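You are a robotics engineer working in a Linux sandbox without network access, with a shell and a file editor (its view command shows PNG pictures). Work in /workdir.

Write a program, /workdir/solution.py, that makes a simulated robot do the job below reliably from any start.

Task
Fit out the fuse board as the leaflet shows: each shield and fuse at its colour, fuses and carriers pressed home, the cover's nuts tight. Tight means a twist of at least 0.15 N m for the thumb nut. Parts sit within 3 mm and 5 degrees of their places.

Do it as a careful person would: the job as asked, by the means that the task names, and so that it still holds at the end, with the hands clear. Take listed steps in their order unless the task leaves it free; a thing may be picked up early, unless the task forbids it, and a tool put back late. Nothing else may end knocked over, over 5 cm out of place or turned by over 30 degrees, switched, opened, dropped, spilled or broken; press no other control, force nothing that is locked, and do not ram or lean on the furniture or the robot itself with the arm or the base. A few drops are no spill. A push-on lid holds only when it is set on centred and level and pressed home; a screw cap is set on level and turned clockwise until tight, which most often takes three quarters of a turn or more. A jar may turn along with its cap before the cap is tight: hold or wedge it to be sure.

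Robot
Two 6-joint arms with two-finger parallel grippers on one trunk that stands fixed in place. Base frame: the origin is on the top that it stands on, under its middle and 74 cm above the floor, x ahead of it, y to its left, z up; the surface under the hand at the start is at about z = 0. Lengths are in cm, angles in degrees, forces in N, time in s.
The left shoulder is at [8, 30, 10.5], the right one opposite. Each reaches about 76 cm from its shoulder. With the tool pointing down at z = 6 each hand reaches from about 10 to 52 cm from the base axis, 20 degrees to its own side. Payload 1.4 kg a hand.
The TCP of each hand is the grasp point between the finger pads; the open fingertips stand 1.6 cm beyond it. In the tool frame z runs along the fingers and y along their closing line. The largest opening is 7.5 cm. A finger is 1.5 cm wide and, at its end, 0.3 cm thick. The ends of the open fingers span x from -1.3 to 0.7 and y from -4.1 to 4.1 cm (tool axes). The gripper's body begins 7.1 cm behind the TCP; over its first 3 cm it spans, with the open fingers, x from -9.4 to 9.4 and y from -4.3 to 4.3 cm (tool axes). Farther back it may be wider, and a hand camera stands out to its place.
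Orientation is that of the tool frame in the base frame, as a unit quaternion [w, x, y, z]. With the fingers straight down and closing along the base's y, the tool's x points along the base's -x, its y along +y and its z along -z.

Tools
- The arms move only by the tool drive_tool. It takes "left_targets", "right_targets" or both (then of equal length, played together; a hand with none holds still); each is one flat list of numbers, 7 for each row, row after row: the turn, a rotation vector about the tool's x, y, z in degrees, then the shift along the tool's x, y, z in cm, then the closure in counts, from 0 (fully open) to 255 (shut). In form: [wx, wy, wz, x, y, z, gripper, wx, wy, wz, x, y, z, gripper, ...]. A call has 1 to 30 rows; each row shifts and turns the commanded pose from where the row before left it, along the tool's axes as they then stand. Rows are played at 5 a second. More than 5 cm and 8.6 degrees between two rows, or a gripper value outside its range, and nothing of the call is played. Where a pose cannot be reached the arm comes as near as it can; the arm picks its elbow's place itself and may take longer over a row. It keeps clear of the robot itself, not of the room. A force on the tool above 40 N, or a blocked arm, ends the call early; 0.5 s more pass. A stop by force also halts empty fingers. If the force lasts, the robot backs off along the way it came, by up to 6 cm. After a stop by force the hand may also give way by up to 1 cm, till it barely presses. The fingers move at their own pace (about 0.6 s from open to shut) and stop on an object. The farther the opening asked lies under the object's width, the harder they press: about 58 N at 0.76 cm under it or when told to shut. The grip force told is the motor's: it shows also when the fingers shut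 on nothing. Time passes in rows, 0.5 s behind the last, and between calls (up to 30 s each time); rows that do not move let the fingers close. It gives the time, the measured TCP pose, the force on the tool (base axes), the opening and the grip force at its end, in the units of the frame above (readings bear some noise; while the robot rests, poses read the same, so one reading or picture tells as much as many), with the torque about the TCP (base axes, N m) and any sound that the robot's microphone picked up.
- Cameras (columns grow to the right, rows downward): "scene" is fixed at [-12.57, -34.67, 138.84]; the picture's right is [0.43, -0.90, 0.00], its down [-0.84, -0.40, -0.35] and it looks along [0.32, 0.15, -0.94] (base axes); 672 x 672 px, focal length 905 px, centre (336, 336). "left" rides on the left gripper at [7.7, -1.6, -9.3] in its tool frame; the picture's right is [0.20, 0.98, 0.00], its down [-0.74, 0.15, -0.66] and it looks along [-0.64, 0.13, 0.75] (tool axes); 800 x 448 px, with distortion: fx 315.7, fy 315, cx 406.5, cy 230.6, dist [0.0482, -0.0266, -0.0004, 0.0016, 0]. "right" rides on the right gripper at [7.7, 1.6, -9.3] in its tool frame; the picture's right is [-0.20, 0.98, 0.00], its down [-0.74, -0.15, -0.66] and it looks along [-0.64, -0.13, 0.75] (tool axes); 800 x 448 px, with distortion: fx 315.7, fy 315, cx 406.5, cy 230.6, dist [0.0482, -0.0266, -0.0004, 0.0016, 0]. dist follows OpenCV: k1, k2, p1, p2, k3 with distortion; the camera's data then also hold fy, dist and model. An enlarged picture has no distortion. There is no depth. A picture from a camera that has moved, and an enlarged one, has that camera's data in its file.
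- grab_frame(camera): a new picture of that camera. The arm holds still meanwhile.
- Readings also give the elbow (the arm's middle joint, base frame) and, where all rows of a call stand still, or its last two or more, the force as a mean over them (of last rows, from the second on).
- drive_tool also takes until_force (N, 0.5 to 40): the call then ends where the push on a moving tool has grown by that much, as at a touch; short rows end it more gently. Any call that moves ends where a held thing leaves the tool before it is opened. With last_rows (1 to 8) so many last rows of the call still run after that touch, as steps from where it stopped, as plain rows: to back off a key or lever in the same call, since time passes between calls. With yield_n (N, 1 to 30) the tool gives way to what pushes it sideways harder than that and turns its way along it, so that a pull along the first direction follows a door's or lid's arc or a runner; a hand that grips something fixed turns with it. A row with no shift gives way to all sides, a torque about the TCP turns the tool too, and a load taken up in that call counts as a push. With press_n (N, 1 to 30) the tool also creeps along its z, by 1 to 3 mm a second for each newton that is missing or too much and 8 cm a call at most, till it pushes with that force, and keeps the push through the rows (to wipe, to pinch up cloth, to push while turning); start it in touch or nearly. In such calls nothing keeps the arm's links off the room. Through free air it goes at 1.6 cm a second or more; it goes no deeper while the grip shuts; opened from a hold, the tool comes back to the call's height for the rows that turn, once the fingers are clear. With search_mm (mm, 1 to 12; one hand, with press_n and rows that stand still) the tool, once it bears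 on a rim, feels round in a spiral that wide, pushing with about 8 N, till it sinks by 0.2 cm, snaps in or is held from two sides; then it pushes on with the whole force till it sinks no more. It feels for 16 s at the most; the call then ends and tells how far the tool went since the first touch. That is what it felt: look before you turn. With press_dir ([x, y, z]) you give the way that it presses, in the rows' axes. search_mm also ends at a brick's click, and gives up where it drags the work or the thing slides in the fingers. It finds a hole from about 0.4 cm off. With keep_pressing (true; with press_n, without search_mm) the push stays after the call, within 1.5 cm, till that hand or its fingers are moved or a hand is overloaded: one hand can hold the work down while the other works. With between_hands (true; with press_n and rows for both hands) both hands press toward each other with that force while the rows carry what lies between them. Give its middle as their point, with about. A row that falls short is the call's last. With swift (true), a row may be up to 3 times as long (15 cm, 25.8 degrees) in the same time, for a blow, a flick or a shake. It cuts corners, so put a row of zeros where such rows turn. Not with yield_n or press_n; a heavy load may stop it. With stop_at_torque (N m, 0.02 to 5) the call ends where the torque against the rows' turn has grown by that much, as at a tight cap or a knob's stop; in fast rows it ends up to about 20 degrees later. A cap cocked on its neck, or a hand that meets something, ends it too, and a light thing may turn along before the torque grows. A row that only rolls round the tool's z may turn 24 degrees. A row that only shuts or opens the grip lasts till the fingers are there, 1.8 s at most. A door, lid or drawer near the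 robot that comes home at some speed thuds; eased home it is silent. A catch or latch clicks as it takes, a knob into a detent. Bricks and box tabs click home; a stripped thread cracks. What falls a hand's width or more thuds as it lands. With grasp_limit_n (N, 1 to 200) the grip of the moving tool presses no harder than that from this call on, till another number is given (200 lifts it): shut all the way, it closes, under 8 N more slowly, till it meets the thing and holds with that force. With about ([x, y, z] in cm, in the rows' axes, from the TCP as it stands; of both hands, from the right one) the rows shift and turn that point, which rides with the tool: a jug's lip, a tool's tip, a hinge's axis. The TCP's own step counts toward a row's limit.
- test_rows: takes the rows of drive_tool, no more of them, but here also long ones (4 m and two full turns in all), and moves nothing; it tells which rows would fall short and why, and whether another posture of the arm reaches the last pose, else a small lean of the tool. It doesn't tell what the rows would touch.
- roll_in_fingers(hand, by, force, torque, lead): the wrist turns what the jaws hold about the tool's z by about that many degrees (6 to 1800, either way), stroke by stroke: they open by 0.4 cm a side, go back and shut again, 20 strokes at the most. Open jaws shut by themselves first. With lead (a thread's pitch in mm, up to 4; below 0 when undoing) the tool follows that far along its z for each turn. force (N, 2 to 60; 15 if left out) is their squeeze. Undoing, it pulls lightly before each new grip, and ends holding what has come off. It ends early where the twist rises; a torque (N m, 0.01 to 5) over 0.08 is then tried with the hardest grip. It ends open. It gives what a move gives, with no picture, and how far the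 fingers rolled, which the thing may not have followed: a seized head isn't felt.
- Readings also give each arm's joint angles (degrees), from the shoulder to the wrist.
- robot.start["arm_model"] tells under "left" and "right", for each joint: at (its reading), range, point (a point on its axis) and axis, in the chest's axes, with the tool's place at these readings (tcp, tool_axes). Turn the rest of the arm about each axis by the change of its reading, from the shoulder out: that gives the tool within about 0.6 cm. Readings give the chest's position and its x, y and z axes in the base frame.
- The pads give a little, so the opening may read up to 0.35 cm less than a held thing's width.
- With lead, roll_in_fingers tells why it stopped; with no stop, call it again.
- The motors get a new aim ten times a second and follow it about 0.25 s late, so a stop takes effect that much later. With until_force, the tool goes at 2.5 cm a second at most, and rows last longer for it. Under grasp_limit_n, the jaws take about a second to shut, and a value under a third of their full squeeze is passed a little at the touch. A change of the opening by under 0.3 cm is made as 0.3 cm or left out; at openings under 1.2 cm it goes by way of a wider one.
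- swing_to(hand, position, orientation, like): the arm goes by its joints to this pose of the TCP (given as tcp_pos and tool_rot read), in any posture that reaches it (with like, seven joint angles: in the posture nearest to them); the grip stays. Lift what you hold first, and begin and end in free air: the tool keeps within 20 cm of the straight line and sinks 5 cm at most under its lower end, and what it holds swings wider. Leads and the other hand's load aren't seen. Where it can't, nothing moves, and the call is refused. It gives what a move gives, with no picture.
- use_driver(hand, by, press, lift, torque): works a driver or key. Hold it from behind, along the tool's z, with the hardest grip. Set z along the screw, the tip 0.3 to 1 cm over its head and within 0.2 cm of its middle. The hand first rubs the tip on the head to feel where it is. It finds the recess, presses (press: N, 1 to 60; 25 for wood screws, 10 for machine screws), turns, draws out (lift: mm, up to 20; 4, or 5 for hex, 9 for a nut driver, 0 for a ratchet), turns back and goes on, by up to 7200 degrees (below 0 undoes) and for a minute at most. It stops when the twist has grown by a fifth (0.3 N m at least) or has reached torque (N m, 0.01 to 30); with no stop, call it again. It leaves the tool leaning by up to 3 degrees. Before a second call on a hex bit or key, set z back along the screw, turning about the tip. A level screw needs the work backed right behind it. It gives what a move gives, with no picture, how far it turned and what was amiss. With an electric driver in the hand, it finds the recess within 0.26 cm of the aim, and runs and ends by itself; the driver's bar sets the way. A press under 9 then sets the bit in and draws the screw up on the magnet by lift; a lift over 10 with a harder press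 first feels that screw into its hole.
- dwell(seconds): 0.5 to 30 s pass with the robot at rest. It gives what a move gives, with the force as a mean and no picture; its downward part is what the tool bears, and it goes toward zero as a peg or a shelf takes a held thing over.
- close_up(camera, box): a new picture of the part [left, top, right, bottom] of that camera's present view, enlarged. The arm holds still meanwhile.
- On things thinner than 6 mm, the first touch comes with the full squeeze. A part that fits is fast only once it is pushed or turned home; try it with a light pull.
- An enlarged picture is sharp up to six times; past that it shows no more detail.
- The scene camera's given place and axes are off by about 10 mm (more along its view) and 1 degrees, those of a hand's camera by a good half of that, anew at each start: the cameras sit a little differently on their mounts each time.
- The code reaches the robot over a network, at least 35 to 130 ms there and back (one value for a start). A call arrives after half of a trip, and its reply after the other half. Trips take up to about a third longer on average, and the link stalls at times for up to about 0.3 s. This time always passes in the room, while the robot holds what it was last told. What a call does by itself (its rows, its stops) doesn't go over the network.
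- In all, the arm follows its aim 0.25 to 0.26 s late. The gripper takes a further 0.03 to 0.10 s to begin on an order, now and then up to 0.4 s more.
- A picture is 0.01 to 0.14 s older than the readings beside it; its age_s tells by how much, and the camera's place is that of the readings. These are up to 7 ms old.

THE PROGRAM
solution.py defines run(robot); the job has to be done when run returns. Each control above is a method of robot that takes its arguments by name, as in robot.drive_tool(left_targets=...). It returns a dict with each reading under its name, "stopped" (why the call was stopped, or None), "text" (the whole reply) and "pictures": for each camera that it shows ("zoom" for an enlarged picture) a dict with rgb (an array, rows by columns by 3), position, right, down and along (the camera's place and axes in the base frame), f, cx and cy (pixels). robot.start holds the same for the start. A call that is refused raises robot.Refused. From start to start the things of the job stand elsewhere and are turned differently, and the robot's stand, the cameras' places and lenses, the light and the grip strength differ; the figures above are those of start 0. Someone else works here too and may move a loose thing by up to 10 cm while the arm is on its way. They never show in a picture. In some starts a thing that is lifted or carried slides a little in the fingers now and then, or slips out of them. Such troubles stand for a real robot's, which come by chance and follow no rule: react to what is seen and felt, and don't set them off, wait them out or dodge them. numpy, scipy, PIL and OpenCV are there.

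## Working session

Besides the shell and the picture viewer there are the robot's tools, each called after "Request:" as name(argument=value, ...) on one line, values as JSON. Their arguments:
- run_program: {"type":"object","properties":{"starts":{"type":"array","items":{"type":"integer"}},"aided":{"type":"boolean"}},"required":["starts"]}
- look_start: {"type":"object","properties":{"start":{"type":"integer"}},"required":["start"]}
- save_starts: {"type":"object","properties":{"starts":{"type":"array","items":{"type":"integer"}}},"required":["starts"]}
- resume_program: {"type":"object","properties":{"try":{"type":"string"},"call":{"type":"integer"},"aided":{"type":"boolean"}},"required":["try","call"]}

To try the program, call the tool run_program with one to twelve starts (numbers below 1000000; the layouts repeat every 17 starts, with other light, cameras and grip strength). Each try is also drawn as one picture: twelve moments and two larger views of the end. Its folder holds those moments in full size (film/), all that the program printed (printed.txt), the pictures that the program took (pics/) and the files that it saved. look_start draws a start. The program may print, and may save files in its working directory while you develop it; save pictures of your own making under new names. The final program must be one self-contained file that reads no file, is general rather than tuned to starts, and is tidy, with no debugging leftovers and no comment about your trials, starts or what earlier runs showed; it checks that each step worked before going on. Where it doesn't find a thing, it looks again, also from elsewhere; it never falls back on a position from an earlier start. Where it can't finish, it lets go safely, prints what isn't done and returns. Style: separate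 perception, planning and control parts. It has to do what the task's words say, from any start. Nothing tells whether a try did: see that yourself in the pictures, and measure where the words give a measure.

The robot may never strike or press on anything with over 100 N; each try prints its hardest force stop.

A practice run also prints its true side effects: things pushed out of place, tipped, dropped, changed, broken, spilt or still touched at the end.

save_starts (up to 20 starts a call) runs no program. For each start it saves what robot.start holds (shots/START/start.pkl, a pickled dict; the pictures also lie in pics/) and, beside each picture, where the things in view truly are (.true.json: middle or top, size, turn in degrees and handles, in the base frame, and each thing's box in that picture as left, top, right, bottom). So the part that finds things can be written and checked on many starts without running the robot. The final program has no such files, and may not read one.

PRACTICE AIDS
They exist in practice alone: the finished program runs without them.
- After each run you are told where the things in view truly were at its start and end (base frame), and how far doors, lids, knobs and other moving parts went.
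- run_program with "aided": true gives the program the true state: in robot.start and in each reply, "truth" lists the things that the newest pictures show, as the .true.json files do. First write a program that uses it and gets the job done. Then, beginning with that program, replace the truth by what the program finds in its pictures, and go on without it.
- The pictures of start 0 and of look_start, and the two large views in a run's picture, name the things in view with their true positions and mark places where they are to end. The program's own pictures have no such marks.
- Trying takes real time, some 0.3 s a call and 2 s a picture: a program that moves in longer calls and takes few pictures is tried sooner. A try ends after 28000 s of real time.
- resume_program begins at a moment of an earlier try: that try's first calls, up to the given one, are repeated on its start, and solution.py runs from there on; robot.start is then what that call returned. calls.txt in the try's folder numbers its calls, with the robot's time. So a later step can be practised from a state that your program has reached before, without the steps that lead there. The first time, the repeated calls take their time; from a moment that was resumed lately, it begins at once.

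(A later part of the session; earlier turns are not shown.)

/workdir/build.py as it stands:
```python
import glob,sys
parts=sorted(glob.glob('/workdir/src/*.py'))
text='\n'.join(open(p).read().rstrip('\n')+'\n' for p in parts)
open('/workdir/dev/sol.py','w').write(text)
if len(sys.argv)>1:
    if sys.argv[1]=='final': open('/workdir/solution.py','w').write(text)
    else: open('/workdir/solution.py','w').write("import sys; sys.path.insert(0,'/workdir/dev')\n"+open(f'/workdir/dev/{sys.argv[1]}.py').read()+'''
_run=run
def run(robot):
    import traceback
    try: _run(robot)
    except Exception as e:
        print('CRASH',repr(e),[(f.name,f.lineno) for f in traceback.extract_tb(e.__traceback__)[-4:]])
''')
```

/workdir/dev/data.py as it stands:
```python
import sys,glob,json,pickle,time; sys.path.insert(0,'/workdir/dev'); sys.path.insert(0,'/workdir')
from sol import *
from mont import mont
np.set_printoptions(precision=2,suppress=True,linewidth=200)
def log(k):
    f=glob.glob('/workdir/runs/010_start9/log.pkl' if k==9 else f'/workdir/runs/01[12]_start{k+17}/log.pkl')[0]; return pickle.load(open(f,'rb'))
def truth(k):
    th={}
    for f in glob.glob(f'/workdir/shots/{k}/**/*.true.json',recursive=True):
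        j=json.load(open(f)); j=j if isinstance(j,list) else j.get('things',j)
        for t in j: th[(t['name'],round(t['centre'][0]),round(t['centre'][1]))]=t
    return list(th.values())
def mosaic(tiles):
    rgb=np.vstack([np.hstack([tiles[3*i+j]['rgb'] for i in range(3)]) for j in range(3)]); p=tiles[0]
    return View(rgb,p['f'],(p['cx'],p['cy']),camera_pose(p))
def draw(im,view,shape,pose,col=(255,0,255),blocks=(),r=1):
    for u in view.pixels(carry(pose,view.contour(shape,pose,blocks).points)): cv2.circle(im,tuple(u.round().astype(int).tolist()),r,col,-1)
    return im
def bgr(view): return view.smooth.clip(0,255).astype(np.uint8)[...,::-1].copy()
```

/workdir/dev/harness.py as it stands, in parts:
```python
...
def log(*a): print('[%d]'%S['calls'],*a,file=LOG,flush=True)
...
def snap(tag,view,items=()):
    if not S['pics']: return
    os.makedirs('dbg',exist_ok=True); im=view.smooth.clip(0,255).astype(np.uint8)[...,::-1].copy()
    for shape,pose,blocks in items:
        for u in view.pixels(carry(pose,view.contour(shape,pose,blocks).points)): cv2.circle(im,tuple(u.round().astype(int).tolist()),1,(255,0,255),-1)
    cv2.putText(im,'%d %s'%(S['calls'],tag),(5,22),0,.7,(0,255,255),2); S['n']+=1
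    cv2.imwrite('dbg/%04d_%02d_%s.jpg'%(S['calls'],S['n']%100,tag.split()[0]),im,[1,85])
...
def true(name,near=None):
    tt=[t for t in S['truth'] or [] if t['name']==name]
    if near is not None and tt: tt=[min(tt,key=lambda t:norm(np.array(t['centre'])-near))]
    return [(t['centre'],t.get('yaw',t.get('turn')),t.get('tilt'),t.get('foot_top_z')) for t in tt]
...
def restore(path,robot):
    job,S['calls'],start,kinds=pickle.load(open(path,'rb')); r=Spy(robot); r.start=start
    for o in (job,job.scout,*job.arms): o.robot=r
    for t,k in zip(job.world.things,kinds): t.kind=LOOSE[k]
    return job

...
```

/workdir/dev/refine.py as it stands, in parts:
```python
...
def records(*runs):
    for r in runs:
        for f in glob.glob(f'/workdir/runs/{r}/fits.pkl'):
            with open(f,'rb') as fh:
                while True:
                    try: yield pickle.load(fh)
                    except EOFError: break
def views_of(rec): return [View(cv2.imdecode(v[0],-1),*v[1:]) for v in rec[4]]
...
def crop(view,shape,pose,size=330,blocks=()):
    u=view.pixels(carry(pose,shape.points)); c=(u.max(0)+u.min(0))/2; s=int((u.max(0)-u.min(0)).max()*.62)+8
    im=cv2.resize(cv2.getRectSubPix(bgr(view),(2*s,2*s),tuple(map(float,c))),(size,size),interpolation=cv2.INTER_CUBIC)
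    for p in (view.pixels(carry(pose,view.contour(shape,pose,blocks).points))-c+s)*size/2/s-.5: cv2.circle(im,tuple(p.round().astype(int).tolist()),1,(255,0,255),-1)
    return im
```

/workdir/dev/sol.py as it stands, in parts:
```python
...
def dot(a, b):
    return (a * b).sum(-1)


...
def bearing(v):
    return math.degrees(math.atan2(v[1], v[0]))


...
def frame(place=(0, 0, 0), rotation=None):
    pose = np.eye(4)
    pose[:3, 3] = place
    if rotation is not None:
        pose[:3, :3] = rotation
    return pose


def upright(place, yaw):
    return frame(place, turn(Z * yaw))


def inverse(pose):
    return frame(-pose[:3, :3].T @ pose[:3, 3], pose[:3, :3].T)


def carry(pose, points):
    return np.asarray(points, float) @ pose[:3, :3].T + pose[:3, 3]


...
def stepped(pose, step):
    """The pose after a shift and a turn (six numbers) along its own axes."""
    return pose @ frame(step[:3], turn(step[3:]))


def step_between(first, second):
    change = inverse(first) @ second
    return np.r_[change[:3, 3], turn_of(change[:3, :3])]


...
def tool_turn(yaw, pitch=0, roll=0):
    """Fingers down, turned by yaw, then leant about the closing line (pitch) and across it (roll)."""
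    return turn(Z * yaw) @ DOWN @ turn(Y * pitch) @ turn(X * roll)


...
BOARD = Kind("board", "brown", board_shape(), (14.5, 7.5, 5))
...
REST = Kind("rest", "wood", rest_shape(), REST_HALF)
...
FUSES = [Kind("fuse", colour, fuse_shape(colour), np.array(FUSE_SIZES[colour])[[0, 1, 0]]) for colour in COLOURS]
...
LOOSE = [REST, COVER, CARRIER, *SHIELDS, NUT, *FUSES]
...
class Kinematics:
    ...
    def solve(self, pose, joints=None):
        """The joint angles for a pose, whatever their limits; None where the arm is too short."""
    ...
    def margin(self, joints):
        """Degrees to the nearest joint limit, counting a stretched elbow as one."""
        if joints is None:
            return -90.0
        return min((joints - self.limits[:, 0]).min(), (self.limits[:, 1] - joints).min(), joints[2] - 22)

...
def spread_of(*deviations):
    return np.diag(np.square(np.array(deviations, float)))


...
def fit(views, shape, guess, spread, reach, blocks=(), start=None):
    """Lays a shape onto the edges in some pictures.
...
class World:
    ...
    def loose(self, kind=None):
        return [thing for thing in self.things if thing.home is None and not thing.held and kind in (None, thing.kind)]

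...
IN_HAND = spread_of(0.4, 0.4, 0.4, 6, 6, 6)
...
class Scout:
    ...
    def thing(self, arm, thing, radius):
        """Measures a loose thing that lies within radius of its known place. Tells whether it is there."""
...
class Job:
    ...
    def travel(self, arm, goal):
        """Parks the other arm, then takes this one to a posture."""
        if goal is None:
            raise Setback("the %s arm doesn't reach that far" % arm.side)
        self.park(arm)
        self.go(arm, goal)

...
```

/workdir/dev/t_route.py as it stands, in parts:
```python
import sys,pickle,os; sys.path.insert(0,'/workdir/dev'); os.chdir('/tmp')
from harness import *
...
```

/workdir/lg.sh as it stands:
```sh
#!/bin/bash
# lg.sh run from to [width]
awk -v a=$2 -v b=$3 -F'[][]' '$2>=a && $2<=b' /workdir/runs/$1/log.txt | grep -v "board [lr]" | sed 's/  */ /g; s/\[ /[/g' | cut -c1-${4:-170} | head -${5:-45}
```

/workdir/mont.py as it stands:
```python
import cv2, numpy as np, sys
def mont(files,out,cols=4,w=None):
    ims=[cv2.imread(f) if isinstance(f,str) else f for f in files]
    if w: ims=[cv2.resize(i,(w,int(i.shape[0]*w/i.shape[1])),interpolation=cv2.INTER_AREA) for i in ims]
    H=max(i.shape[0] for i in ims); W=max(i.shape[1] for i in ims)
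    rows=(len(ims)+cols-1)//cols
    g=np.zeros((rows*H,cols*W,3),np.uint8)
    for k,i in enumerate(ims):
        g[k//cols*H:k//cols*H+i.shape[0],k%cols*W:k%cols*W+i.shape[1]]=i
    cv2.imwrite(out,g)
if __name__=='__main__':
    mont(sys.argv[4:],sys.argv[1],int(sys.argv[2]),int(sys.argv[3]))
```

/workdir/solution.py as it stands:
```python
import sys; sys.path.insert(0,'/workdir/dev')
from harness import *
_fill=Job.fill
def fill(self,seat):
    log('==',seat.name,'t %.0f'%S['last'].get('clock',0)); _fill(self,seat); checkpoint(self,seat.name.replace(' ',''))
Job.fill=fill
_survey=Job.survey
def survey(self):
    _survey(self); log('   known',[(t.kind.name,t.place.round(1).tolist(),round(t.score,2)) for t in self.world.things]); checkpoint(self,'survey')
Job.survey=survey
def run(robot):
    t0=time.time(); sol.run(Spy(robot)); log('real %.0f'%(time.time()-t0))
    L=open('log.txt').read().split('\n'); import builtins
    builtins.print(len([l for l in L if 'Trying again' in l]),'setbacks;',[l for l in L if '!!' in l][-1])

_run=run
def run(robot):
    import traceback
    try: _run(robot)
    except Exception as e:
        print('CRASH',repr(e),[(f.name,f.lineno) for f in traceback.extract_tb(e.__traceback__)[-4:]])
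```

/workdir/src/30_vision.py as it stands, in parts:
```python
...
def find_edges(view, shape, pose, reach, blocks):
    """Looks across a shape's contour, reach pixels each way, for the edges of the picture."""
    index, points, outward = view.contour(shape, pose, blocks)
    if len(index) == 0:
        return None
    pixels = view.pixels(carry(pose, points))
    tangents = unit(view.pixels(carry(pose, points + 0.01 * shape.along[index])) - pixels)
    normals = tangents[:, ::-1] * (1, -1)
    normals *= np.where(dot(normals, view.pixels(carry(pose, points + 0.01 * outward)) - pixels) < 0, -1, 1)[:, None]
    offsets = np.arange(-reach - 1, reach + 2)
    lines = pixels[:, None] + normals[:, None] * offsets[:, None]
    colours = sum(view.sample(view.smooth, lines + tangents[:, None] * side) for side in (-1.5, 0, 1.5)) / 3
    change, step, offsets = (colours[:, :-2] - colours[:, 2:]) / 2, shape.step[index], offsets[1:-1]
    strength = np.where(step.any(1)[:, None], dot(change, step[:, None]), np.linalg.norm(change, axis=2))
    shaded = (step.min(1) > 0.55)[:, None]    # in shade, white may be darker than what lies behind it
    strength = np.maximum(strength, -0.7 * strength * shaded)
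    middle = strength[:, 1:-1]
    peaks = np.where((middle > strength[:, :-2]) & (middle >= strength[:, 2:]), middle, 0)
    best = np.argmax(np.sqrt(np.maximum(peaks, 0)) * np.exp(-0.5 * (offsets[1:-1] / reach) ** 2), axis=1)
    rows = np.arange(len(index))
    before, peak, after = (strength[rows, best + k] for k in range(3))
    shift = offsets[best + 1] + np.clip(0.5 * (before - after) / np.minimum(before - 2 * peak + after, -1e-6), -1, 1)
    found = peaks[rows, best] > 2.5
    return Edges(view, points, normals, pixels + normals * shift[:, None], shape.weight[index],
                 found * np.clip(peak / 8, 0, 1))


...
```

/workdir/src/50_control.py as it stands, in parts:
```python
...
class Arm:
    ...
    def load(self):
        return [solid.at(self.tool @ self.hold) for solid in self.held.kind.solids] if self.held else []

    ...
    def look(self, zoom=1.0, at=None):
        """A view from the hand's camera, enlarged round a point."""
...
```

```bash
cd /workdir; D=runs/038_start38/dbg; python3 mont.py v/a.png 2 700 $D/0829_44_held.jpg $D/0836_47_held.jpg $D/0842_50_held.jpg $D/0878_60_held.jpg; cat src/20_shape.py | grep -v '^\s*$'
```

```text
# ======================================================================================
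# Models: the shapes of the things and of the hand, and the arm's kinematics
# ======================================================================================
ANY = (0, 0, 0)
EDGE, PAINT, FLANK = 0, 1, 2
Outline = namedtuple("Outline", "index points outward")
class Shape:
    """A thing as a camera sees it: samples along its edges, and the bodies that it is made of.
    A sample knows the normals of the two faces that meet in it, how round the edge is there, and
    which way the colour changes from the outside to the inside (ANY where that isn't known).
    """
    def __init__(self):
        self.solids = []
        self.table = np.zeros((0, 18))
    def add(self, points, along, face, side, radius, style, step, weight=1.0):
        parts = [(along, 3), (face, 3), (side, 3), (unit(step), 3), (radius, 1), (style, 1), (weight, 1)]
        columns = [np.broadcast_to(np.asarray(value, float), (len(points), width)) for value, width in parts]
        self.table = np.vstack([self.table, np.hstack([points] + columns)])
        self.points, self.along, self.face, self.side, self.step = np.split(self.table[:, :15], 5, axis=1)
        self.radius, self.style, self.weight = self.table[:, 15:].T
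    def edge(self, start, end, face, side, count, step, radius=0.0, style=EDGE, weight=1.0):
        along = unit(np.subtract(end, start))
        points = np.linspace(start + along * 0.1, end - along * 0.1, count)
        self.add(points, along, face, side, radius, style, step, weight)
    def patch(self, low, high, z, counts, step, facing=1):
        """A level rectangle that is painted on a face or, facing inward (-1), cut out of it."""
        for y, side in ((low[1], -Y), (high[1], Y)):
            self.edge((low[0], y, z), (high[0], y, z), Z, side * facing, counts[0], step, style=PAINT)
        for x, side in ((low[0], -X), (high[0], X)):
            self.edge((x, low[1], z), (x, high[1], z), Z, side * facing, counts[1], step, style=PAINT)
    def box(self, low, high, counts, step, radius=0.0, foot=True, solid=True, weight=1.0):
        low, high = np.array(low, float), np.array(high, float)
        if solid:
            self.solids.append(Solid.box(low + 0.25 * radius, high - 0.25 * radius))
        half, axes = (high - low) / 2 - radius, np.eye(3)
        for k, first, second in itertools.product(range(3), (-1, 1), (-1, 1)):
            face, side = axes[(k + 1) % 3] * first, axes[(k + 2) % 3] * second
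            if counts[k] and (foot or (face + side)[2] >= 0):
                middle, reach = (low + high) / 2 + (face + side) * half, axes[k] * half
                self.edge(middle - reach, middle + reach, face, side, counts[k], step, radius, EDGE, weight)
    def rim(self, centre, axis, size, count, step, radius=0.0, style=EDGE, facing=1, weight=1.0):
        spokes = circle(axis, count)
        points = centre + spokes * (size - radius * facing) - axis * radius
        self.add(points, np.cross(axis, spokes), axis, spokes * facing, radius, style, step, weight)
    def band(self, centre, axis, size, count, step):
        """A line round a rod where its colour changes."""
        spokes = circle(axis, count)
        self.add(centre + spokes * size, np.cross(axis, spokes), spokes, axis, 0, PAINT, step)
    def rod(self, start, end, size, count, step, weight=1.0):
        self.edge(start, end, ANY, ANY, count, step, size, FLANK, weight)
        self.edge(end, start, ANY, ANY, count, step, size, FLANK, weight)
        self.solids.append(Solid.rod(start, end, size))
    def outline(self, eye):
        """The samples that show as a contour from an eye, given in the shape's own frame."""
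        sight = unit(eye - self.points)
        on_face, on_side = dot(sight, self.face), dot(sight, self.side)
        outward = unit(np.cross(self.along, sight))
        lean = np.where(self.style == PAINT, dot(outward, self.side), dot(outward, self.face + self.side))
        outward *= np.where((self.style != FLANK) & (lean < 0), -1, 1)[:, None]
        back = sight - self.along * dot(sight, self.along)[:, None]
        share = np.clip(self.radius / norm(eye) / np.maximum(np.linalg.norm(back, axis=1), 0.05), 0, 0.9)[:, None]
        points = self.points + self.radius[:, None] * (outward * np.sqrt(1 - share ** 2) + unit(back) * share)
        contour = (np.maximum(on_face, on_side) > 0.05) & (np.minimum(on_face, on_side) <= 0)
        index = np.flatnonzero(np.select([self.style == EDGE, self.style == PAINT], [contour, on_face > 0.1], True))
        index = index[~hidden(self.solids, eye, points[index] + outward[index] * 0.03, -0.02)]
        return Outline(index, points[index], outward[index])
    def bodies(self, pose):
        return [solid.at(pose) for solid in self.solids]
```

View /workdir/v/a.png

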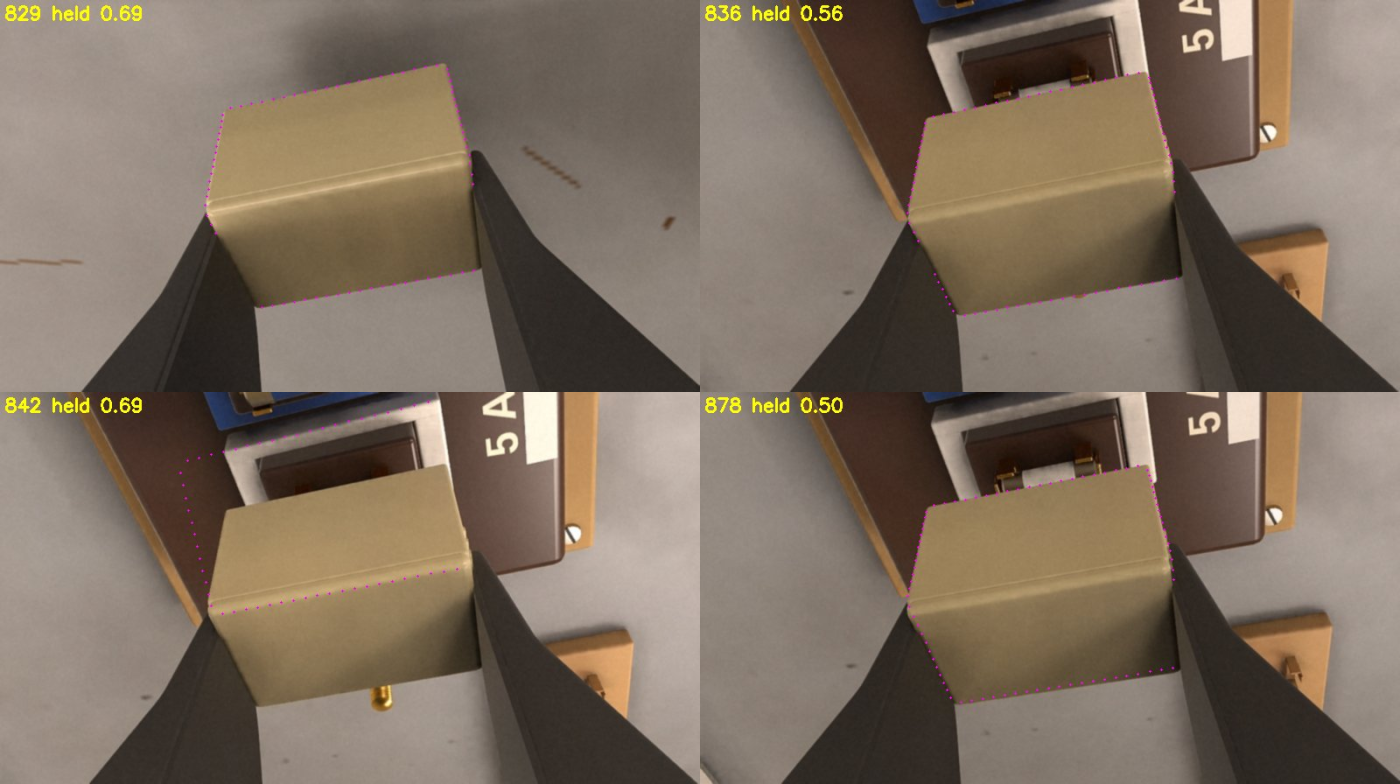

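```bash
cd /workdir; cat dev/refine.py; cat dev/e_8.py; python3 - <<'E'
import sys
sys.path.insert(0,'/workdir/dev'); from ed import *
sub('src/30_vision.py','''    strength = np.maximum(strength, -0.7 * strength * shaded)
''','''    strength = np.maximum(strength, -0.7 * strength * shaded)
    strength = np.maximum(strength, dot(change, (step - step.mean(1, keepdims=True))[:, None]))
''')
E
grep -n "shaded" -B3 -A3 src/30_vision.py | head -20
```

```text
from data import *
import sol
def records(*runs):
    for r in runs:
        for f in glob.glob(f'/workdir/runs/{r}/fits.pkl'):
            with open(f,'rb') as fh:
                while True:
                    try: yield pickle.load(fh)
                    except EOFError: break
def views_of(rec): return [View(cv2.imdecode(v[0],-1),*v[1:]) for v in rec[4]]
def refine(make,params,free,data,reach=(.12,.08,.05,.04,.03,.03),spread=spread_of(1,1,1,10,10,10),show=True):
    """data: list of [views,pose,blocks]"""
    params=dict(params)
    for r in reach:
        shape=make(**params); alts=[make(**{**params,k:params[k]+.004}) for k in free]; H=np.eye(len(free))*25.; g=np.zeros(len(free)); sc=[]; rms=[]
        for d in data:
            views,pose,blocks=d[:3]; f=fit(views,shape,pose,spread,r,blocks); d[1]=pose=f.pose; sc.append(f.score); A=[];Bm=[];M=[];Wt=[]
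            for v in views:
                span=max(3,round(r*v.scale(pose[:3,3]))); e=find_edges(v,shape,pose,span,blocks)
                if e is None: continue
                idx=v.contour(shape,pose,blocks).index; m=misses(e,pose); cols=[]; base=v.pixels(carry(pose,e.points))
                for a in alts:
                    o=a.outline(carry(inverse(pose),v.eye)); P=np.full((len(a.points),3),np.nan); P[o.index]=o.points
                    cols.append(np.nan_to_num(dot(v.pixels(carry(pose,P[idx]))-base,e.normals)/.004))
                w=e.weights*e.found/(1+(m/max(1,span*.4))**2)**2; A.append(np.array(cols).T); Bm.append(v.rates(pose,e.points,e.normals)); M.append(m); Wt.append(w)
            A,Bm,m,w=np.vstack(A),np.vstack(Bm),np.hstack(M),np.hstack(Wt); rms.append(np.sqrt((w*m*m).sum()/w.sum()))
            N=np.linalg.inv(Bm.T@(Bm*w[:,None])+np.linalg.inv(spread)); C=A.T@(Bm*w[:,None])
            H+=A.T@(A*w[:,None])-C@N@C.T; g+=A.T@(w*m)-C@N@(Bm.T@(w*m))
        for k,dv in zip(free,np.linalg.solve(H,g)): params[k]+=dv
    if show: print({k:round(float(params[k]),3) for k in free},'score %.2f rms %.2f'%(np.mean(sc),np.mean(rms)))
    return params
def crop(view,shape,pose,size=330,blocks=()):
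    u=view.pixels(carry(pose,shape.points)); c=(u.max(0)+u.min(0))/2; s=int((u.max(0)-u.min(0)).max()*.62)+8
    im=cv2.resize(cv2.getRectSubPix(bgr(view),(2*s,2*s),tuple(map(float,c))),(size,size),interpolation=cv2.INTER_CUBIC)
    for p in (view.pixels(carry(pose,view.contour(shape,pose,blocks).points))-c+s)*size/2/s-.5: cv2.circle(im,tuple(p.round().astype(int).tolist()),1,(255,0,255),-1)
    return im
from harness import *
def run(robot):
    job=restore('/workdir/runs/028_start30/cp_cover.pkl',robot); W=job.world; S_=seats()
    for t in W.things:
        if t.kind is COVER: t.home[2,3]=8.3
        if t.kind is NUT: t.pose[2,3]=.7
    for seat in S_[13:]:
        log('==',seat.name); job.fill(seat); checkpoint(job,seat.name.replace(' ',''))
    job.stand_clear()
86-    colours = sum(view.sample(view.smooth, lines + tangents[:, None] * side) for side in (-1.5, 0, 1.5)) / 3
87-    change, step, offsets = (colours[:, :-2] - colours[:, 2:]) / 2, shape.step[index], offsets[1:-1]
88-    strength = np.where(step.any(1)[:, None], dot(change, step[:, None]), np.linalg.norm(change, axis=2))
89:    shaded = (step.min(1) > 0.55)[:, None]    # in shade, white may be darker than what lies behind it
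90:    strength = np.maximum(strength, -0.7 * strength * shaded)
91-    strength = np.maximum(strength, dot(change, (step - step.mean(1, keepdims=True))[:, None]))
92-    middle = strength[:, 1:-1]
93-    peaks = np.where((middle > strength[:, :-2]) & (middle >= strength[:, 2:]), middle, 0)
```

```bash
cd /workdir; ./lg.sh 038_start43 1480 1640 190 50; tail -n 32 runs/038_start43/calls.txt | cut -c1-150 | head -3; grep -n "^ *158[0-3]" runs/038_start43/calls.txt | cut -c1-300
```

```text
[1582] .. drive_tool sound: None stopped: stopped in row 16 (left hand): the held thing left the tool; the commanded pose is now the measured one [-1.3, 2.5, -1.5] [0.0, 0.6, -0.4]
[1582] !! Trying again: the left arm stopped: stopped in row 16 (left hand): the held thing left the tool; the commanded pose is now the measured one
[1584] choose nut [33.44 2.46 10.49] left cost 1.1 open 3.7 skew 0 lean 14 relay
[1587] observe 0.0s nut [33.4, 2.5, 10.5] 0.20
[1588] thing l 0.93 [33.46 2.26 9.38] slope 0.3 yaw 2.4 
[1588] !! Trying again: no hand can take the nut
[1589] !! Trying again: no hand can take the nut
[1589] !! Trying again: no hand can take the nut
[1589] !! Trying again: no hand can take the nut
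[1589] !! Trying again: no hand can take the nut
[1589] !! Trying again: no hand can take the nut
[1589] !! Trying again: no hand can take the nut
[1589] !! Trying again: no hand can take the nut
[1589] !! Trying again: no hand can take the nut
[1589] !! Trying again: no hand can take the nut
[1589] !! Trying again: no hand can take the nut
[1589] !! Stopped: the right nut couldn't be fitted
[1590] !! Not done: right nut
[1590] real 1457
1559 1910.3 s drive_tool
1560 1914.1 s drive_tool
1561 1915.3 s drive_tool
1580:1580 1958.4 s drive_tool
1581:1581 1960.4 s drive_tool
1582:1582 1964.8 s drive_tool
1583:1583 1965.6 s swing_to
```

```bash
cd /workdir; ./lg.sh 038_start43 1290 1500 190 40; python3 build.py; cd dev; cat > t_h.py <<'E'
from refine import *
import collections
res=collections.defaultdict(list)
K={k.name:k for k in LOOSE+[BOARD]}
for rec in records('038_start38','038_start43','038_start42'):
    if rec[3] is None or rec[0]=='board': continue
    v=views_of(rec); f=fit(v,K[rec[3]].shape,rec[5].pose,IN_HAND,.12,rec[6])
    res[rec[0],K[rec[3]].family].append((rec[5].score,f.score))
for k,v in sorted(res.items()): v=np.array(v); print(k,len(v),'old %.2f new %.2f'%tuple(v.mean(0)),np.sort(v[:,1])[:8].round(2))
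E
python3 t_h.py
```

```text
[1368] tighten 0.14 -> 0.43 True
[1370] checkpoint leftnut
[1370] == right nut t 1576
[1386] choose nut [14.01 35.14 0.7 ] left cost 1.4 open 3.7 skew 0 lean 30 relay
[1389] observe 0.0s 
[1390] thing l 0.93 [14.3 35.6 0.41] slope 0.8 yaw 2.3 
[1393] thing l 0.95 [14.48 35.74 0.73] slope 0.8 yaw 2.5 
[1395] thing l 0.93 [14.46 35.7 0.71] slope 0.6 yaw 6.5 
[1401] held l 0.87 [14.77 36. 2.69] slope 1.0 yaw 2.2 grip [0.28 0.44 1.42 15.84 27.43 -58.81] w 2.06
[1410] held l 0.92 [33.26 2.3 12.06] slope 0.4 yaw 151.1 grip [0.28 0.44 1.42 15.88 27.42 -58.95] w 2.06
[1416] held l 0.87 [33.24 5.34 11.93] slope 0.5 yaw 150.9 grip [0.28 0.44 1.42 15.9 27.41 -59. ] w 2.06
[1427] lower 0.67 z 10.93 F [0.1 -1.8 2.2]
[1437] held l 0.91 [33.39 5.05 11.54] slope 0.8 yaw 150.7 grip [0.06 0.13 1.19 0.09 -0.46 -60.32] w 2.06
[1443] held l 0.90 [32.91 2.07 10.61] slope 1.5 yaw 151.1 grip [0.06 0.13 1.19 0.09 -0.46 -60.32] w 2.06
[1449] held l 0.88 [33.07 2.1 10.87] slope 1.4 yaw 150.2 grip [0.06 0.13 1.19 0.09 -0.46 -60.32] w 2.06
[1459] lower 0.30 z 11.68 F [2.4 -3. 2.6]
('held', 'carrier') 28 old 0.74 new 0.80 [0.56 0.65 0.65 0.66 0.69 0.71 0.76 0.76]
('held', 'cover') 3 old 0.79 new 0.79 [0.78 0.78 0.8 ]
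('held', 'fuse') 164 old 0.91 new 0.91 [0.69 0.78 0.79 0.8  0.8  0.82 0.82 0.83]
('held', 'nut') 12 old 0.88 new 0.88 [0.83 0.85 0.85 0.87 0.87 0.87 0.88 0.89]
('held', 'shield') 40 old 0.95 new 0.96 [0.9  0.91 0.92 0.93 0.93 0.94 0.95 0.95]
('seated', 'carrier') 4 old 0.70 new 0.95 [0.93 0.94 0.96 0.97]
('seated', 'cover') 1 old 0.60 new 0.72 [0.72]
('seated', 'fuse') 67 old 0.81 new 0.87 [0.64 0.64 0.67 0.7  0.7  0.71 0.72 0.74]
('seated', 'shield') 12 old 0.83 new 0.91 [0.8  0.84 0.85 0.89 0.92 0.92 0.93 0.93]
('thing', 'carrier') 17 old 0.92 new 0.93 [0.52 0.88 0.93 0.93 0.94 0.95 0.95 0.96]
('thing', 'cover') 4 old 0.86 new 0.86 [0.82 0.83 0.84 0.95]
('thing', 'fuse') 46 old 0.92 new 0.91 [0.78 0.8  0.81 0.82 0.86 0.87 0.88 0.89]
('thing', 'nut') 6 old 0.94 new 0.94 [0.91 0.92 0.92 0.95 0.96 0.96]
('thing', 'shield') 35 old 0.95 new 0.95 [0.91 0.91 0.91 0.91 0.91 0.92 0.92 0.92]
```

```bash
cd /workdir; grep -n "== white fuse\|== blue fuse" runs/038_start4[23]/log.txt; awk '/== white fuse/,/== blue fuse/' runs/038_start43/log.txt | grep -v "board [lr]\|  seated" | sed 's/  */ /g; s/\[ /[/g' | cut -c1-170 | tail -32; cat dev/e_10.py
```

```text
runs/038_start42/log.txt:67:[234] == white fuse t 0
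runs/038_start43/log.txt:79:[269] == white fuse t 0
runs/038_start43/log.txt:219:[658] == blue fuse t 0
[526] >> seated white fuse [-0. 0.03 0.6 -1.98 -0. 0. ] [([32.1, 15.2, 7.3], -83.0, 11, [6.8, 7.8])]
[526] !! Trying again: the white fuse won't start in its clips
[527] held l 0.90 [32.17 15.86 7.46] slope 33.3 yaw -89.5 grip [-0.88 -0.32 1.36 -9.72 -34.03 -11.21] w 2.18
[531] observe 0.0s 
[532] held l 0.84 [19.85 4.75 6.99] slope 33.4 yaw 0.7 grip [-0.88 -0.32 1.36 -9.42 -34.11 -10.25] w 2.18
[538] lower 0.92 z 2.19 F [1.2 -1.9 6. ]
[546] choose white fuse [20.06 4.69 0.57] left cost 0.0 open 3.9 skew 0 lean 0 direct
[551] observe 0.1s 
[552] thing l 0.95 [19.97 4.78 0.09] slope 5.4 yaw -175.4 
[555] thing l 0.96 [19.88 4.69 0.19] slope 3.8 yaw -175.1 
[559] lower 1.73 z 1.85 F [0.8 2.3 8. ]
[565] held l 0.89 [20.28 4.64 2.02] slope 0.2 yaw -172.1 grip [0.04 -0.01 1.59 -0.11 -0.47 -178.92] w 2.18
[571] held l 0.90 [32.84 15.3 8.13] slope 0.0 yaw 88.8 grip [0.04 -0.01 1.59 0.11 0.47 179.16] w 2.18
[577] held l 0.84 [32.82 15.47 7.72] slope 3.8 yaw 88.2 grip [0.05 0.09 1.58 -0.06 -5.7 176.51] w 2.18
[583] held l 0.94 [32.78 15.33 7.77] slope 0.1 yaw 91.7 grip [0.05 0.09 1.58 -0.01 -5.73 177.47] w 2.18
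[594] lower 1.13 z 8.52 F [0.2 -1.3 4.6]
[598] held l 0.94 [32.89 15.38 7.39] slope 0.6 yaw 89.7 grip [0. 0.08 1.52 -0.06 -5.7 176.48] w 2.18
[608] press z 8.25 F [0.71 0.35 19.64]
[609] press z 8.42 F [0.87 0.18 0.01]
[612] >> seated white fuse [-0. -0. 0.37 -0.34 -0. -0. ] [([32.5, 15.1, 6.8], -88.0, 3, [6.5, 7.2])]
[616] held l 0.92 [32.77 15.6 7.79] slope 3.7 yaw 88.5 grip [-0.02 0.17 1.51 -0.43 -11.74 174.38] w 2.18
[622] held l 0.95 [32.84 15.48 7.51] slope 0.7 yaw 90.9 grip [-0.02 0.16 1.51 -0.41 -11.75 174.57] w 2.18
[632] press z 8.30 F [0.88 0.67 20.8 ]
[633] press z 8.47 F [-1.53 2.06 0.78]
[636] >> seated white fuse [-0. -0.03 0.34 -0.3 0. 0. ] [([32.5, 15.2, 6.9], -85.0, 7, [6.5, 7.4])]
[644] press z 8.33 F [1.04 -0.22 15.18]
[645] press z 9.09 F [-0.24 0.23 -1.51]
[650] >> seated white fuse [0. -0.02 0.17 -0.19 -0. -0. ] [([32.5, 15.1, 6.7], -90.0, 8, [6.2, 7.1])]
[654] >> seated white fuse [0. 0.01 0.14 10.55 0. 0. ] [([32.5, 15.1, 6.7], -90.0, 8, [6.2, 7.1])]
[658] >> seated white fuse [0.02 -0. 0.13 4.14 -0. -0. ] [([32.5, 15.1, 6.7], -90.0, 8, [6.2, 7.1])]
[658] checkpoint whitefuse
[658] == blue fuse t 0
from harness import *
def probe(job,arm,seat,home):
    rest=mouth(seat.kind); pose=job.line_up(arm,seat,home,seat.entry)
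    early=arm.lower(raised(pose,rest-1.0),.15,.22)-1.0; log('early',round(early,2),'hold',inverse(arm.hold)[:3,3],'droop',arm.droop)
    job.scout.deepen(arm,np.clip(early,-.7,.5)); arm.glide(raised(arm.tool,.6))
    B=job.world.board[:3,:3]
    for dx,dy in [(0,0),(0,.1),(0,-.1),(0,.2),(0,-.2),(0,.3),(0,-.3),(.2,0),(-.2,0),(.35,0)]:
        pose=job.line_up(arm,seat,home,rest+.5); aim=shifted(pose,B@(dx,dy,0)); arm.settle(raised(aim,rest+.3),.04)
        z=lambda: arm.tool[2,3]-aim[2,3]-rest
        arm.lower(raised(aim,rest-.7),.15,.22); z0=z(); o0=B.T@(arm.tool-aim)[:3,3]
        arm.press(-Z*PUSH); z1=z(); o1=B.T@(arm.tool-aim)[:3,3]
        v=arm.look(3,(arm.tool@arm.hold)[:3,3]); snap('push %s %.2f %.2f'%(seat.kind.colour,dx,dy),v); t=true(NAME(seat.kind))
        arm.press(-Z*2); z2=z()
        log('##',seat.kind.colour,dx,dy,'z %.2f %.2f %.2f'%(z0,z1,z2),'at',o0[:2],o1[:2],t)
        arm.glide(raised(aim,rest+.9),.3); 
        if z()<.4: log('stuck'); return
def run(robot):
    job=Job(Spy(robot)); job.survey(); checkpoint(job,'survey')
    def put(arm,seat,home):
        probe(job,arm,seat,home); Job.put_fuse(job,arm,seat,home)
    job.put_fuse=put
    for seat in (seats()[4],seats()[6]) if abs(job.world.board[1,3]+30)<5 else (seats()[5],seats()[7]):
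        log('==',seat.name); job.fill(seat)
```

```bash
cd /workdir/dev; cat > t_s.py <<'E'
from refine import *
import sys
ims=[]
for run,lo,hi in (('038_start43',600,660),('038_start38',250,520)):
  for rec in records(run):
    if rec[0]=='seated' and rec[3]=='white fuse' and lo<=rec[1]<=hi:
        v=views_of(rec)[0]; im=crop(v,FUSES[0].shape,rec[5].pose,380); cv2.putText(im,'%d %.2f'%(rec[1],rec[5].score),(5,20),0,.7,(0,255,255),2); ims.append(im)
print(len(ims)); ims=ims[2:5]+ims[-1:]
cv2.imwrite('/workdir/v/a.png',np.hstack(ims))
E
python3 t_s.py; grep ">> seated white fuse" ../runs/038_start38/log.txt | cut -c1-150
```

```text
7
[360] >> seated white fuse [-0.   -0.04  0.22 -0.32  0.    0.  ] [([32.5, -4.9, 6.7], 91.0, 8, [6.3, 7.0])]
[374] >> seated white fuse [-0.   -0.04  0.01 -0.25  0.   -0.  ] [([32.4, -4.9, 6.5], 90.0, 25, [6.0, 6.9])]
```

View /workdir/v/a.png

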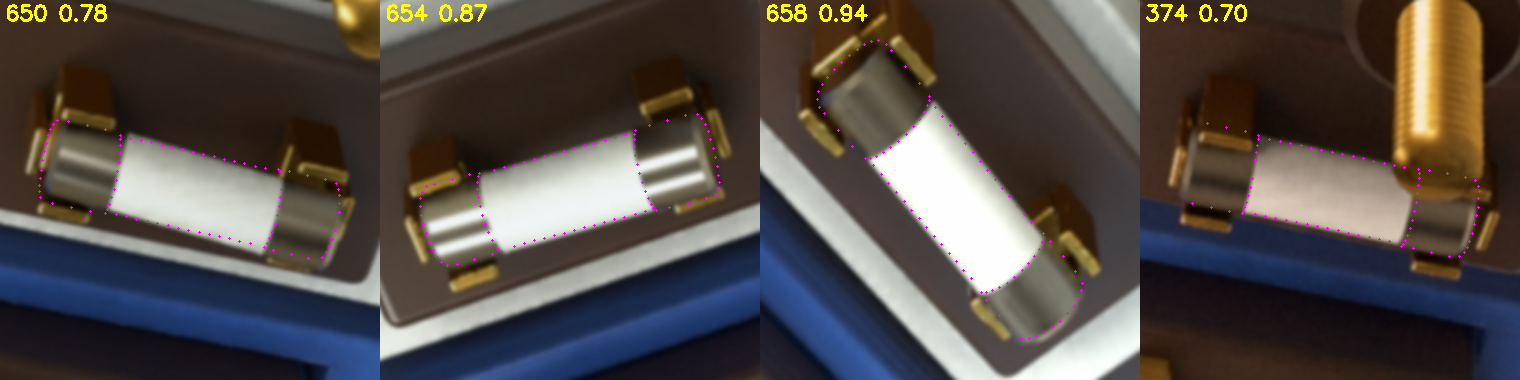

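```bash
cd /workdir/dev; cat > t_s2.py <<'E'
from refine import *
for run,calls in (('038_start43',(650,654,658)),('038_start38',(360,374))):
  recs=list(records(run))
  for k,rec in enumerate(recs):
    if rec[0]=='seated' and rec[1] in calls:
        v=views_of(rec); p=rec[5].pose; home=upright(p[:3,3],bearing(p[:3,0])); out=[]
        for tilt in (-12,-6,0,6,12):
            f=fit(v,FUSES[0].shape,stepped(home,(0,0,0,tilt,0,0)),spread_of(.005,.3,.3,8,.02,.02),.15); out.append('%.1f/%.2f'%(step_between(home,f.pose)[3],f.score))
        f=fit(v,FUSES[0].shape,home,spread_of(.005,.3,.3,.02,.02,8),.15)
        print(rec[1],out,'yaw instead %.1f/%.2f'%(step_between(home,f.pose)[5],f.score),'eye',carry(inverse(home),v[0].eye).round(1),'sd',np.sqrt(np.diag(rec[5].spread)).round(3))
E
python3 t_s2.py
```

```text
650 ['-0.3/0.79', '-0.3/0.80', '7.8/0.75', '8.2/0.74', '8.2/0.73'] yaw instead -4.7/0.92 eye [-8.1 -3.4 14.9] sd [0.01 0.   0.01 0.55 0.02 0.02]
654 ['5.4/0.79', '7.1/0.80', '9.7/0.83', '12.0/0.86', '12.3/0.85'] yaw instead -2.7/0.73 eye [-7.8  1.4 18.7] sd [0.01 0.01 0.01 0.56 0.02 0.02]
658 ['3.9/0.92', '3.9/0.93', '4.0/0.93', '4.1/0.94', '4.2/0.94'] yaw instead -2.5/0.83 eye [-5.6 -7.7 17.4] sd [0.01 0.01 0.01 0.47 0.02 0.02]
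360 ['-1.0/0.77', '-0.7/0.77', '-0.5/0.79', '-0.3/0.79', '0.3/0.81'] yaw instead 0.7/0.79 eye [-9.7 -1.8 10.1] sd [0.01 0.   0.01 0.53 0.02 0.02]
374 ['-6.5/0.73', '-0.4/0.70', '-0.3/0.70', '-0.3/0.70', '-0.2/0.70'] yaw instead -0.1/0.71 eye [-9.9 -1.7 12.3] sd [0.01 0.   0.01 0.45 0.02 0.02]
```

```bash
cd /workdir; awk '/== white fuse/,0' runs/038_start39/log.txt | grep -v "board [lr]\|  seated" | sed 's/  */ /g; s/\[ /[/g' | cut -c1-150 | head -12; ls runs/038_start39/dbg | awk -F_ '$1>=290 && $1<=400' | grep -v board | head -20 | tr '\n' ' '; ls shots; python3 - <<'E'
import json,glob
for s in range(17):
    fs=glob.glob(f'/workdir/shots/{s}/pics/*scene*.true.json')
    if not fs: continue
    T=json.load(open(fs[0])); T=T if isinstance(T,list) else T.get('things',T)
    if s==0: print(T[0])
    out=[]
    for t in T:
        if 'cartridge' in t['name'] and (t['centre'][2]>0.95 or t['name'][0] in 'wb' and t['centre'][2]>.65) or 'rest' in t['name']: out.append('%s %s y%s t%s'%(t['name'].split()[0][:5],t['centre'],t.get('yaw',t.get('turn')),t.get('tilt')))
    print(s,' | '.join(out))
E
```

```text
[247] == white fuse t 0
[247] choose white fuse [26.69 2.05 0.32] right cost 0.0 open 3.9 skew 0 lean 0 direct
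[253] observe 0.2s 
[254] thing r 0.93 [26.38 2.01 1.12] slope 2.9 yaw 106.8 
[256] thing r 0.95 [26.37 2.05 1.18] slope 0.0 yaw 106.8 
[258] thing r 0.96 [26.43 2.03 1.19] slope 1.9 yaw 107.1 
[260] thing r 0.95 [26.42 2.04 1.16] slope 1.9 yaw 107.1 
[264] held r 0.76 [26.64 1.68 3.02] slope 4.4 yaw 110.9 grip [0.02 -0.22 2.04 -0.09 -0.14 0.05] w 2.57
[270] held r 0.79 [32.47 -24.21 9.48] slope 0.5 yaw -85.8 grip [0.26 0.03 1.97 -0.09 -0.14 4.39] w 2.30
[276] held r 0.90 [32.41 -24.93 8.28] slope 0.6 yaw -91.0 grip [0.22 0.08 1.97 -0.09 -0.14 3.16] w 2.30
[282] held r 0.84 [32.44 -24.96 8.26] slope 0.4 yaw -90.6 grip [0.2 0.08 1.97 -0.09 -0.14 2.69] w 2.30
[288] held r 0.94 [32.45 -24.98 8.25] slope 0.4 yaw -90.3 grip [0.2 0.08 1.97 -0.09 -0.14 2.38] w 2.30
0297_89_held.jpg 0303_92_held.jpg 0309_95_held.jpg 0315_98_held.jpg 0329_01_seated.jpg 0333_04_held.jpg 0334_05_held.jpg 0338_06_observe.jpg 0339_07_observe.jpg 0340_08_observe.jpg 0341_09_observe.jpg 0353_10_observe.jpg 0365_11_observe.jpg 0369_12_observe.jpg 0370_13_observe.jpg 0371_14_observe.jpg 0372_15_observe.jpg 0374_16_observe.jpg 0375_17_observe.jpg 0376_18_observe.jpg 0
1
10
11
12
13
14
15
16
2
3
4
5
6
7
8
9
{'name': 'white fuse shield', 'centre': [58.0, 8.9, 0.5], 'size': [2.9, 5.3, 1.0], 'yaw': -147.0, 'tilt': 0, 'foot_top_z': [0.0, 1.0], 'box': [260, 166, 292, 187]}
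0 red [13.7, 6.6, 1.9] y-72.0 t0 | green [15.9, -0.3, 2.1] y-72.0 t0
1 
2 fuse [22.9, 22.2, 1.2] y-86.0 t0
3 red [19.8, -1.7, 1.9] y-122.0 t0
4 fuse [26.0, 15.0, 1.2] y-90.0 t0
5 white [26.2, 1.7, 1.3] y-75.0 t0 | green [26.0, -6.8, 2.1] y-90.0 t0
6 green [30.2, 9.7, 1.4] y-96.0 t20 | fuse [26.0, 15.0, 1.2] y-90.0 t0
7 
8 blue [16.4, 13.0, 1.1] y-45.0 t70 | red [24.0, 28.3, 1.2] y-30.0 t25 | fuse [21.8, 19.7, 1.2] y-117.0 t0
9 fuse [26.0, 35.0, 1.2] y-90.0 t0
10 red [23.6, -3.8, 1.9] y-106.0 t0 | fuse [22.2, -9.0, 1.2] y-106.0 t0
11 fuse [26.0, 55.0, 1.2] y-90.0 t0
12 green [22.7, 22.4, 2.1] y-91.0 t0 | fuse [22.8, 24.2, 1.2] y-91.0 t0
13 
14 white [34.8, 48.6, 1.3] y3.0 t1 | red [44.4, 40.0, 1.6] y22.0 t0 | green [22.6, 48.3, 1.5] y-65.0 t26 | fuse [26.1, 49.1, 1.2] y-76.0 t0
15 white [34.6, 57.0, 1.3] y-137.0 t0 | fuse [21.0, 53.9, 1.2] y-71.0 t0
16 
```

```bash
cd /workdir; D=runs/038_start39/dbg; python3 mont.py v/a.png 2 760 $D/0253_*observe.jpg $D/0254_*thing.jpg $D/0260_*thing.jpg $D/0264_*held.jpg
```

```text
(no output)
```

View /workdir/v/a.png

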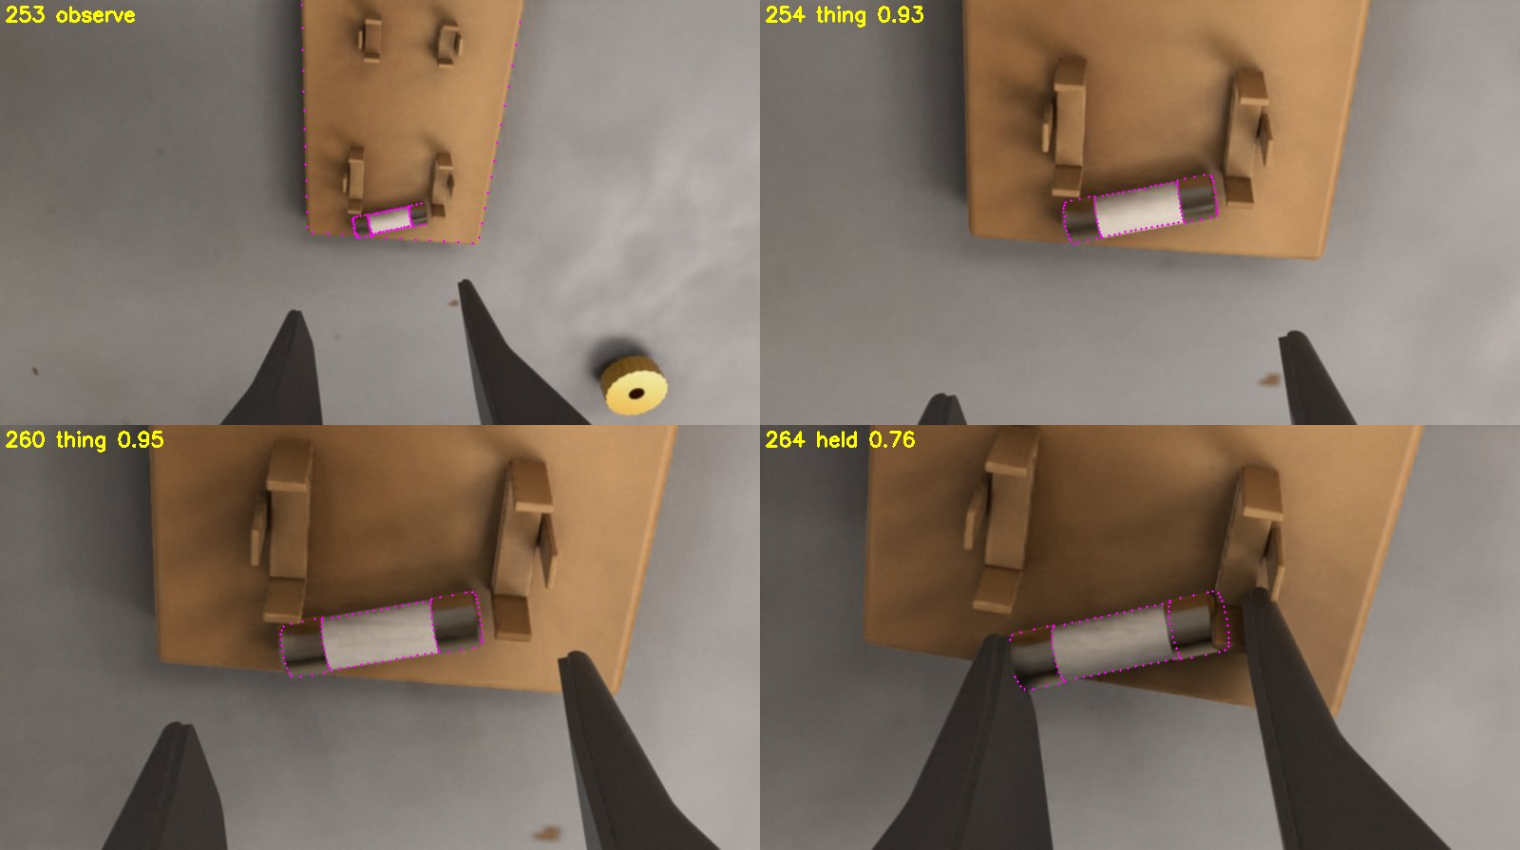

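```bash
cd /workdir; grep -n "checkpoint\|known" runs/038_start39/log.txt | head -3 | cut -c1-700; cat > dev/e_11.py <<'E'
from harness import *
def run(robot):
    job=restore('/workdir/runs/038_start39/cp_survey.pkl',robot); W=job.world; arm=job.arms[1]; out=[]
    rest=W.loose(REST)[0]
    for dy,yaw,h in ((0,90,7),(0,0,7),(0,45,7),(3.6,0,5),(-3.6,0,5),(3.6,-90,6)):
        p=np.array([26,-5+dy,2+h]); g=arm.kin.solve(frame(p,tool_turn(yaw,0)))
        if arm.kin.margin(g)<3: log('no',dy,yaw); continue
        job.travel(arm,g); job.scout.thing(arm,rest,2)
        vs=[arm.look(1.3,rest.place)]+[arm.look(3.2,carry(rest.pose,(x,0,.5))) for x in (-5.4,-1.8,1.8,5.4)]
        for v in vs: snap('rest',v,[(REST.shape,rest.pose,())])
        out.append((rest.pose,[(cv2.imencode('.png',v.raw)[1],v.focal,v.centre+.5,v.pose,v.blocks) for v in vs]))
    pickle.dump(out,open('rest.pkl','wb'))
E
python3 build.py e_11
```

```text
9:[56]    known [('rest', [26.2, -4.8, 1.4], np.float64(0.97)), ('cover', [37.0, -58.8, 2.6], np.float64(0.94)), ('carrier', [33.3, -75.0, 1.6], np.float64(0.96)), ('white shield', [42.0, 1.4, 0.5], np.float64(0.96)), ('blue shield', [45.2, -11.0, 0.5], np.float64(0.96)), ('red shield', [40.8, 8.1, 0.5], np.float64(0.97)), ('green shield', [36.8, -6.5, 0.5], np.float64(0.91)), ('nut', [24.0, 14.5, 0.7], np.float64(0.9)), ('white fuse', [26.7, 2.0, 0.3], np.float64(0.87)), ('blue fuse', [37.6, -12.0, 0.5], np.float64(0.89)), ('red fuse', [9.8, -9.7, 0.6], np.float64(0.91)), ('green fuse', [26.6, -6.5, 0.8], np.float64(0.8)), ('carrier', [13.3, -61.0, 1.6], np.float64(0.97)), ('carrier', [19.8
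10:[56] checkpoint survey
28:[104] checkpoint whiteshield
```

Request:
resume_program(try="038_start39", call=56)

```text
start 39: the program ran to its end; ended at 87 s after 38 calls; force stops 0; side effects: none; picture: runs/039_start39/film.png
truly, at the start (base frame, cm): white fuse shield middle [41.7, 1.1, 0.5], turned -74.0 degrees; blue fuse shield middle [44.9, -11.3, 0.5], turned -84.0 degrees; red fuse shield middle [40.5, 7.7, 0.5], turned -161.0 degrees; green fuse shield middle [36.5, -6.8, 0.5], turned 15.0 degrees; fuse cover middle [36.8, -59.2, 2.6], turned -117.0 degrees; white cartridge fuse middle [26.2, 1.7, 1.3], turned -75.0 degrees; blue cartridge fuse middle [37.4, -12.3, 0.5], turned 134.0 degrees; red cartridge fuse middle [9.5, -10.0, 0.6], turned 16.0 degrees; green cartridge fuse middle [26.0, -6.8, 2.1], turned -90.0 degrees; fuse carrier middle [19.5, -49.5, 1.6], turned -14.0 degrees; fuse carrier middle [12.9, -45.8, 1.6], turned -53.0 degrees; fuse carrier middle [13.1, -61.3, 1.6], turned 148.0 degrees; fuse carrier middle [33.0, -75.3, 1.6], turned -174.0 degrees; thumb nut middle [23.8, 14.2, 0.7], turned -111.0 degrees; thumb nut middle [16.2, 8.0, 0.7], turned -128.0 degrees; fuse board leaflet middle [57.1, -36.5, 13.3], turned -89.0 degrees
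truly, at the end (base frame, cm): white fuse shield middle [41.7, 1.1, 0.5], turned -74.0 degrees; blue fuse shield middle [44.9, -11.3, 0.5], turned -84.0 degrees; red fuse shield middle [40.5, 7.7, 0.5], turned -161.0 degrees; green fuse shield middle [36.5, -6.8, 0.5], turned 15.0 degrees; fuse cover middle [36.8, -59.2, 2.6], turned -117.0 degrees; white cartridge fuse middle [26.2, 1.7, 1.3], turned -75.0 degrees; blue cartridge fuse middle [37.4, -12.3, 0.5], turned 134.0 degrees; red cartridge fuse middle [9.5, -10.0, 0.6], turned 16.0 degrees; green cartridge fuse middle [26.0, -6.8, 2.1], turned -90.0 degrees; fuse carrier middle [19.5, -49.5, 1.6], turned -14.0 degrees; fuse carrier middle [12.9, -45.8, 1.6], turned -53.0 degrees; fuse carrier middle [13.1, -61.3, 1.6], turned 148.0 degrees; fuse carrier middle [33.0, -75.3, 1.6], turned -174.0 degrees; thumb nut middle [23.8, 14.2, 0.7], turned -111.0 degrees; thumb nut middle [16.2, 8.0, 0.7], turned -128.0 degrees; fuse rest middle [26.0, -5.0, 1.2], turned -90.0 degrees
```

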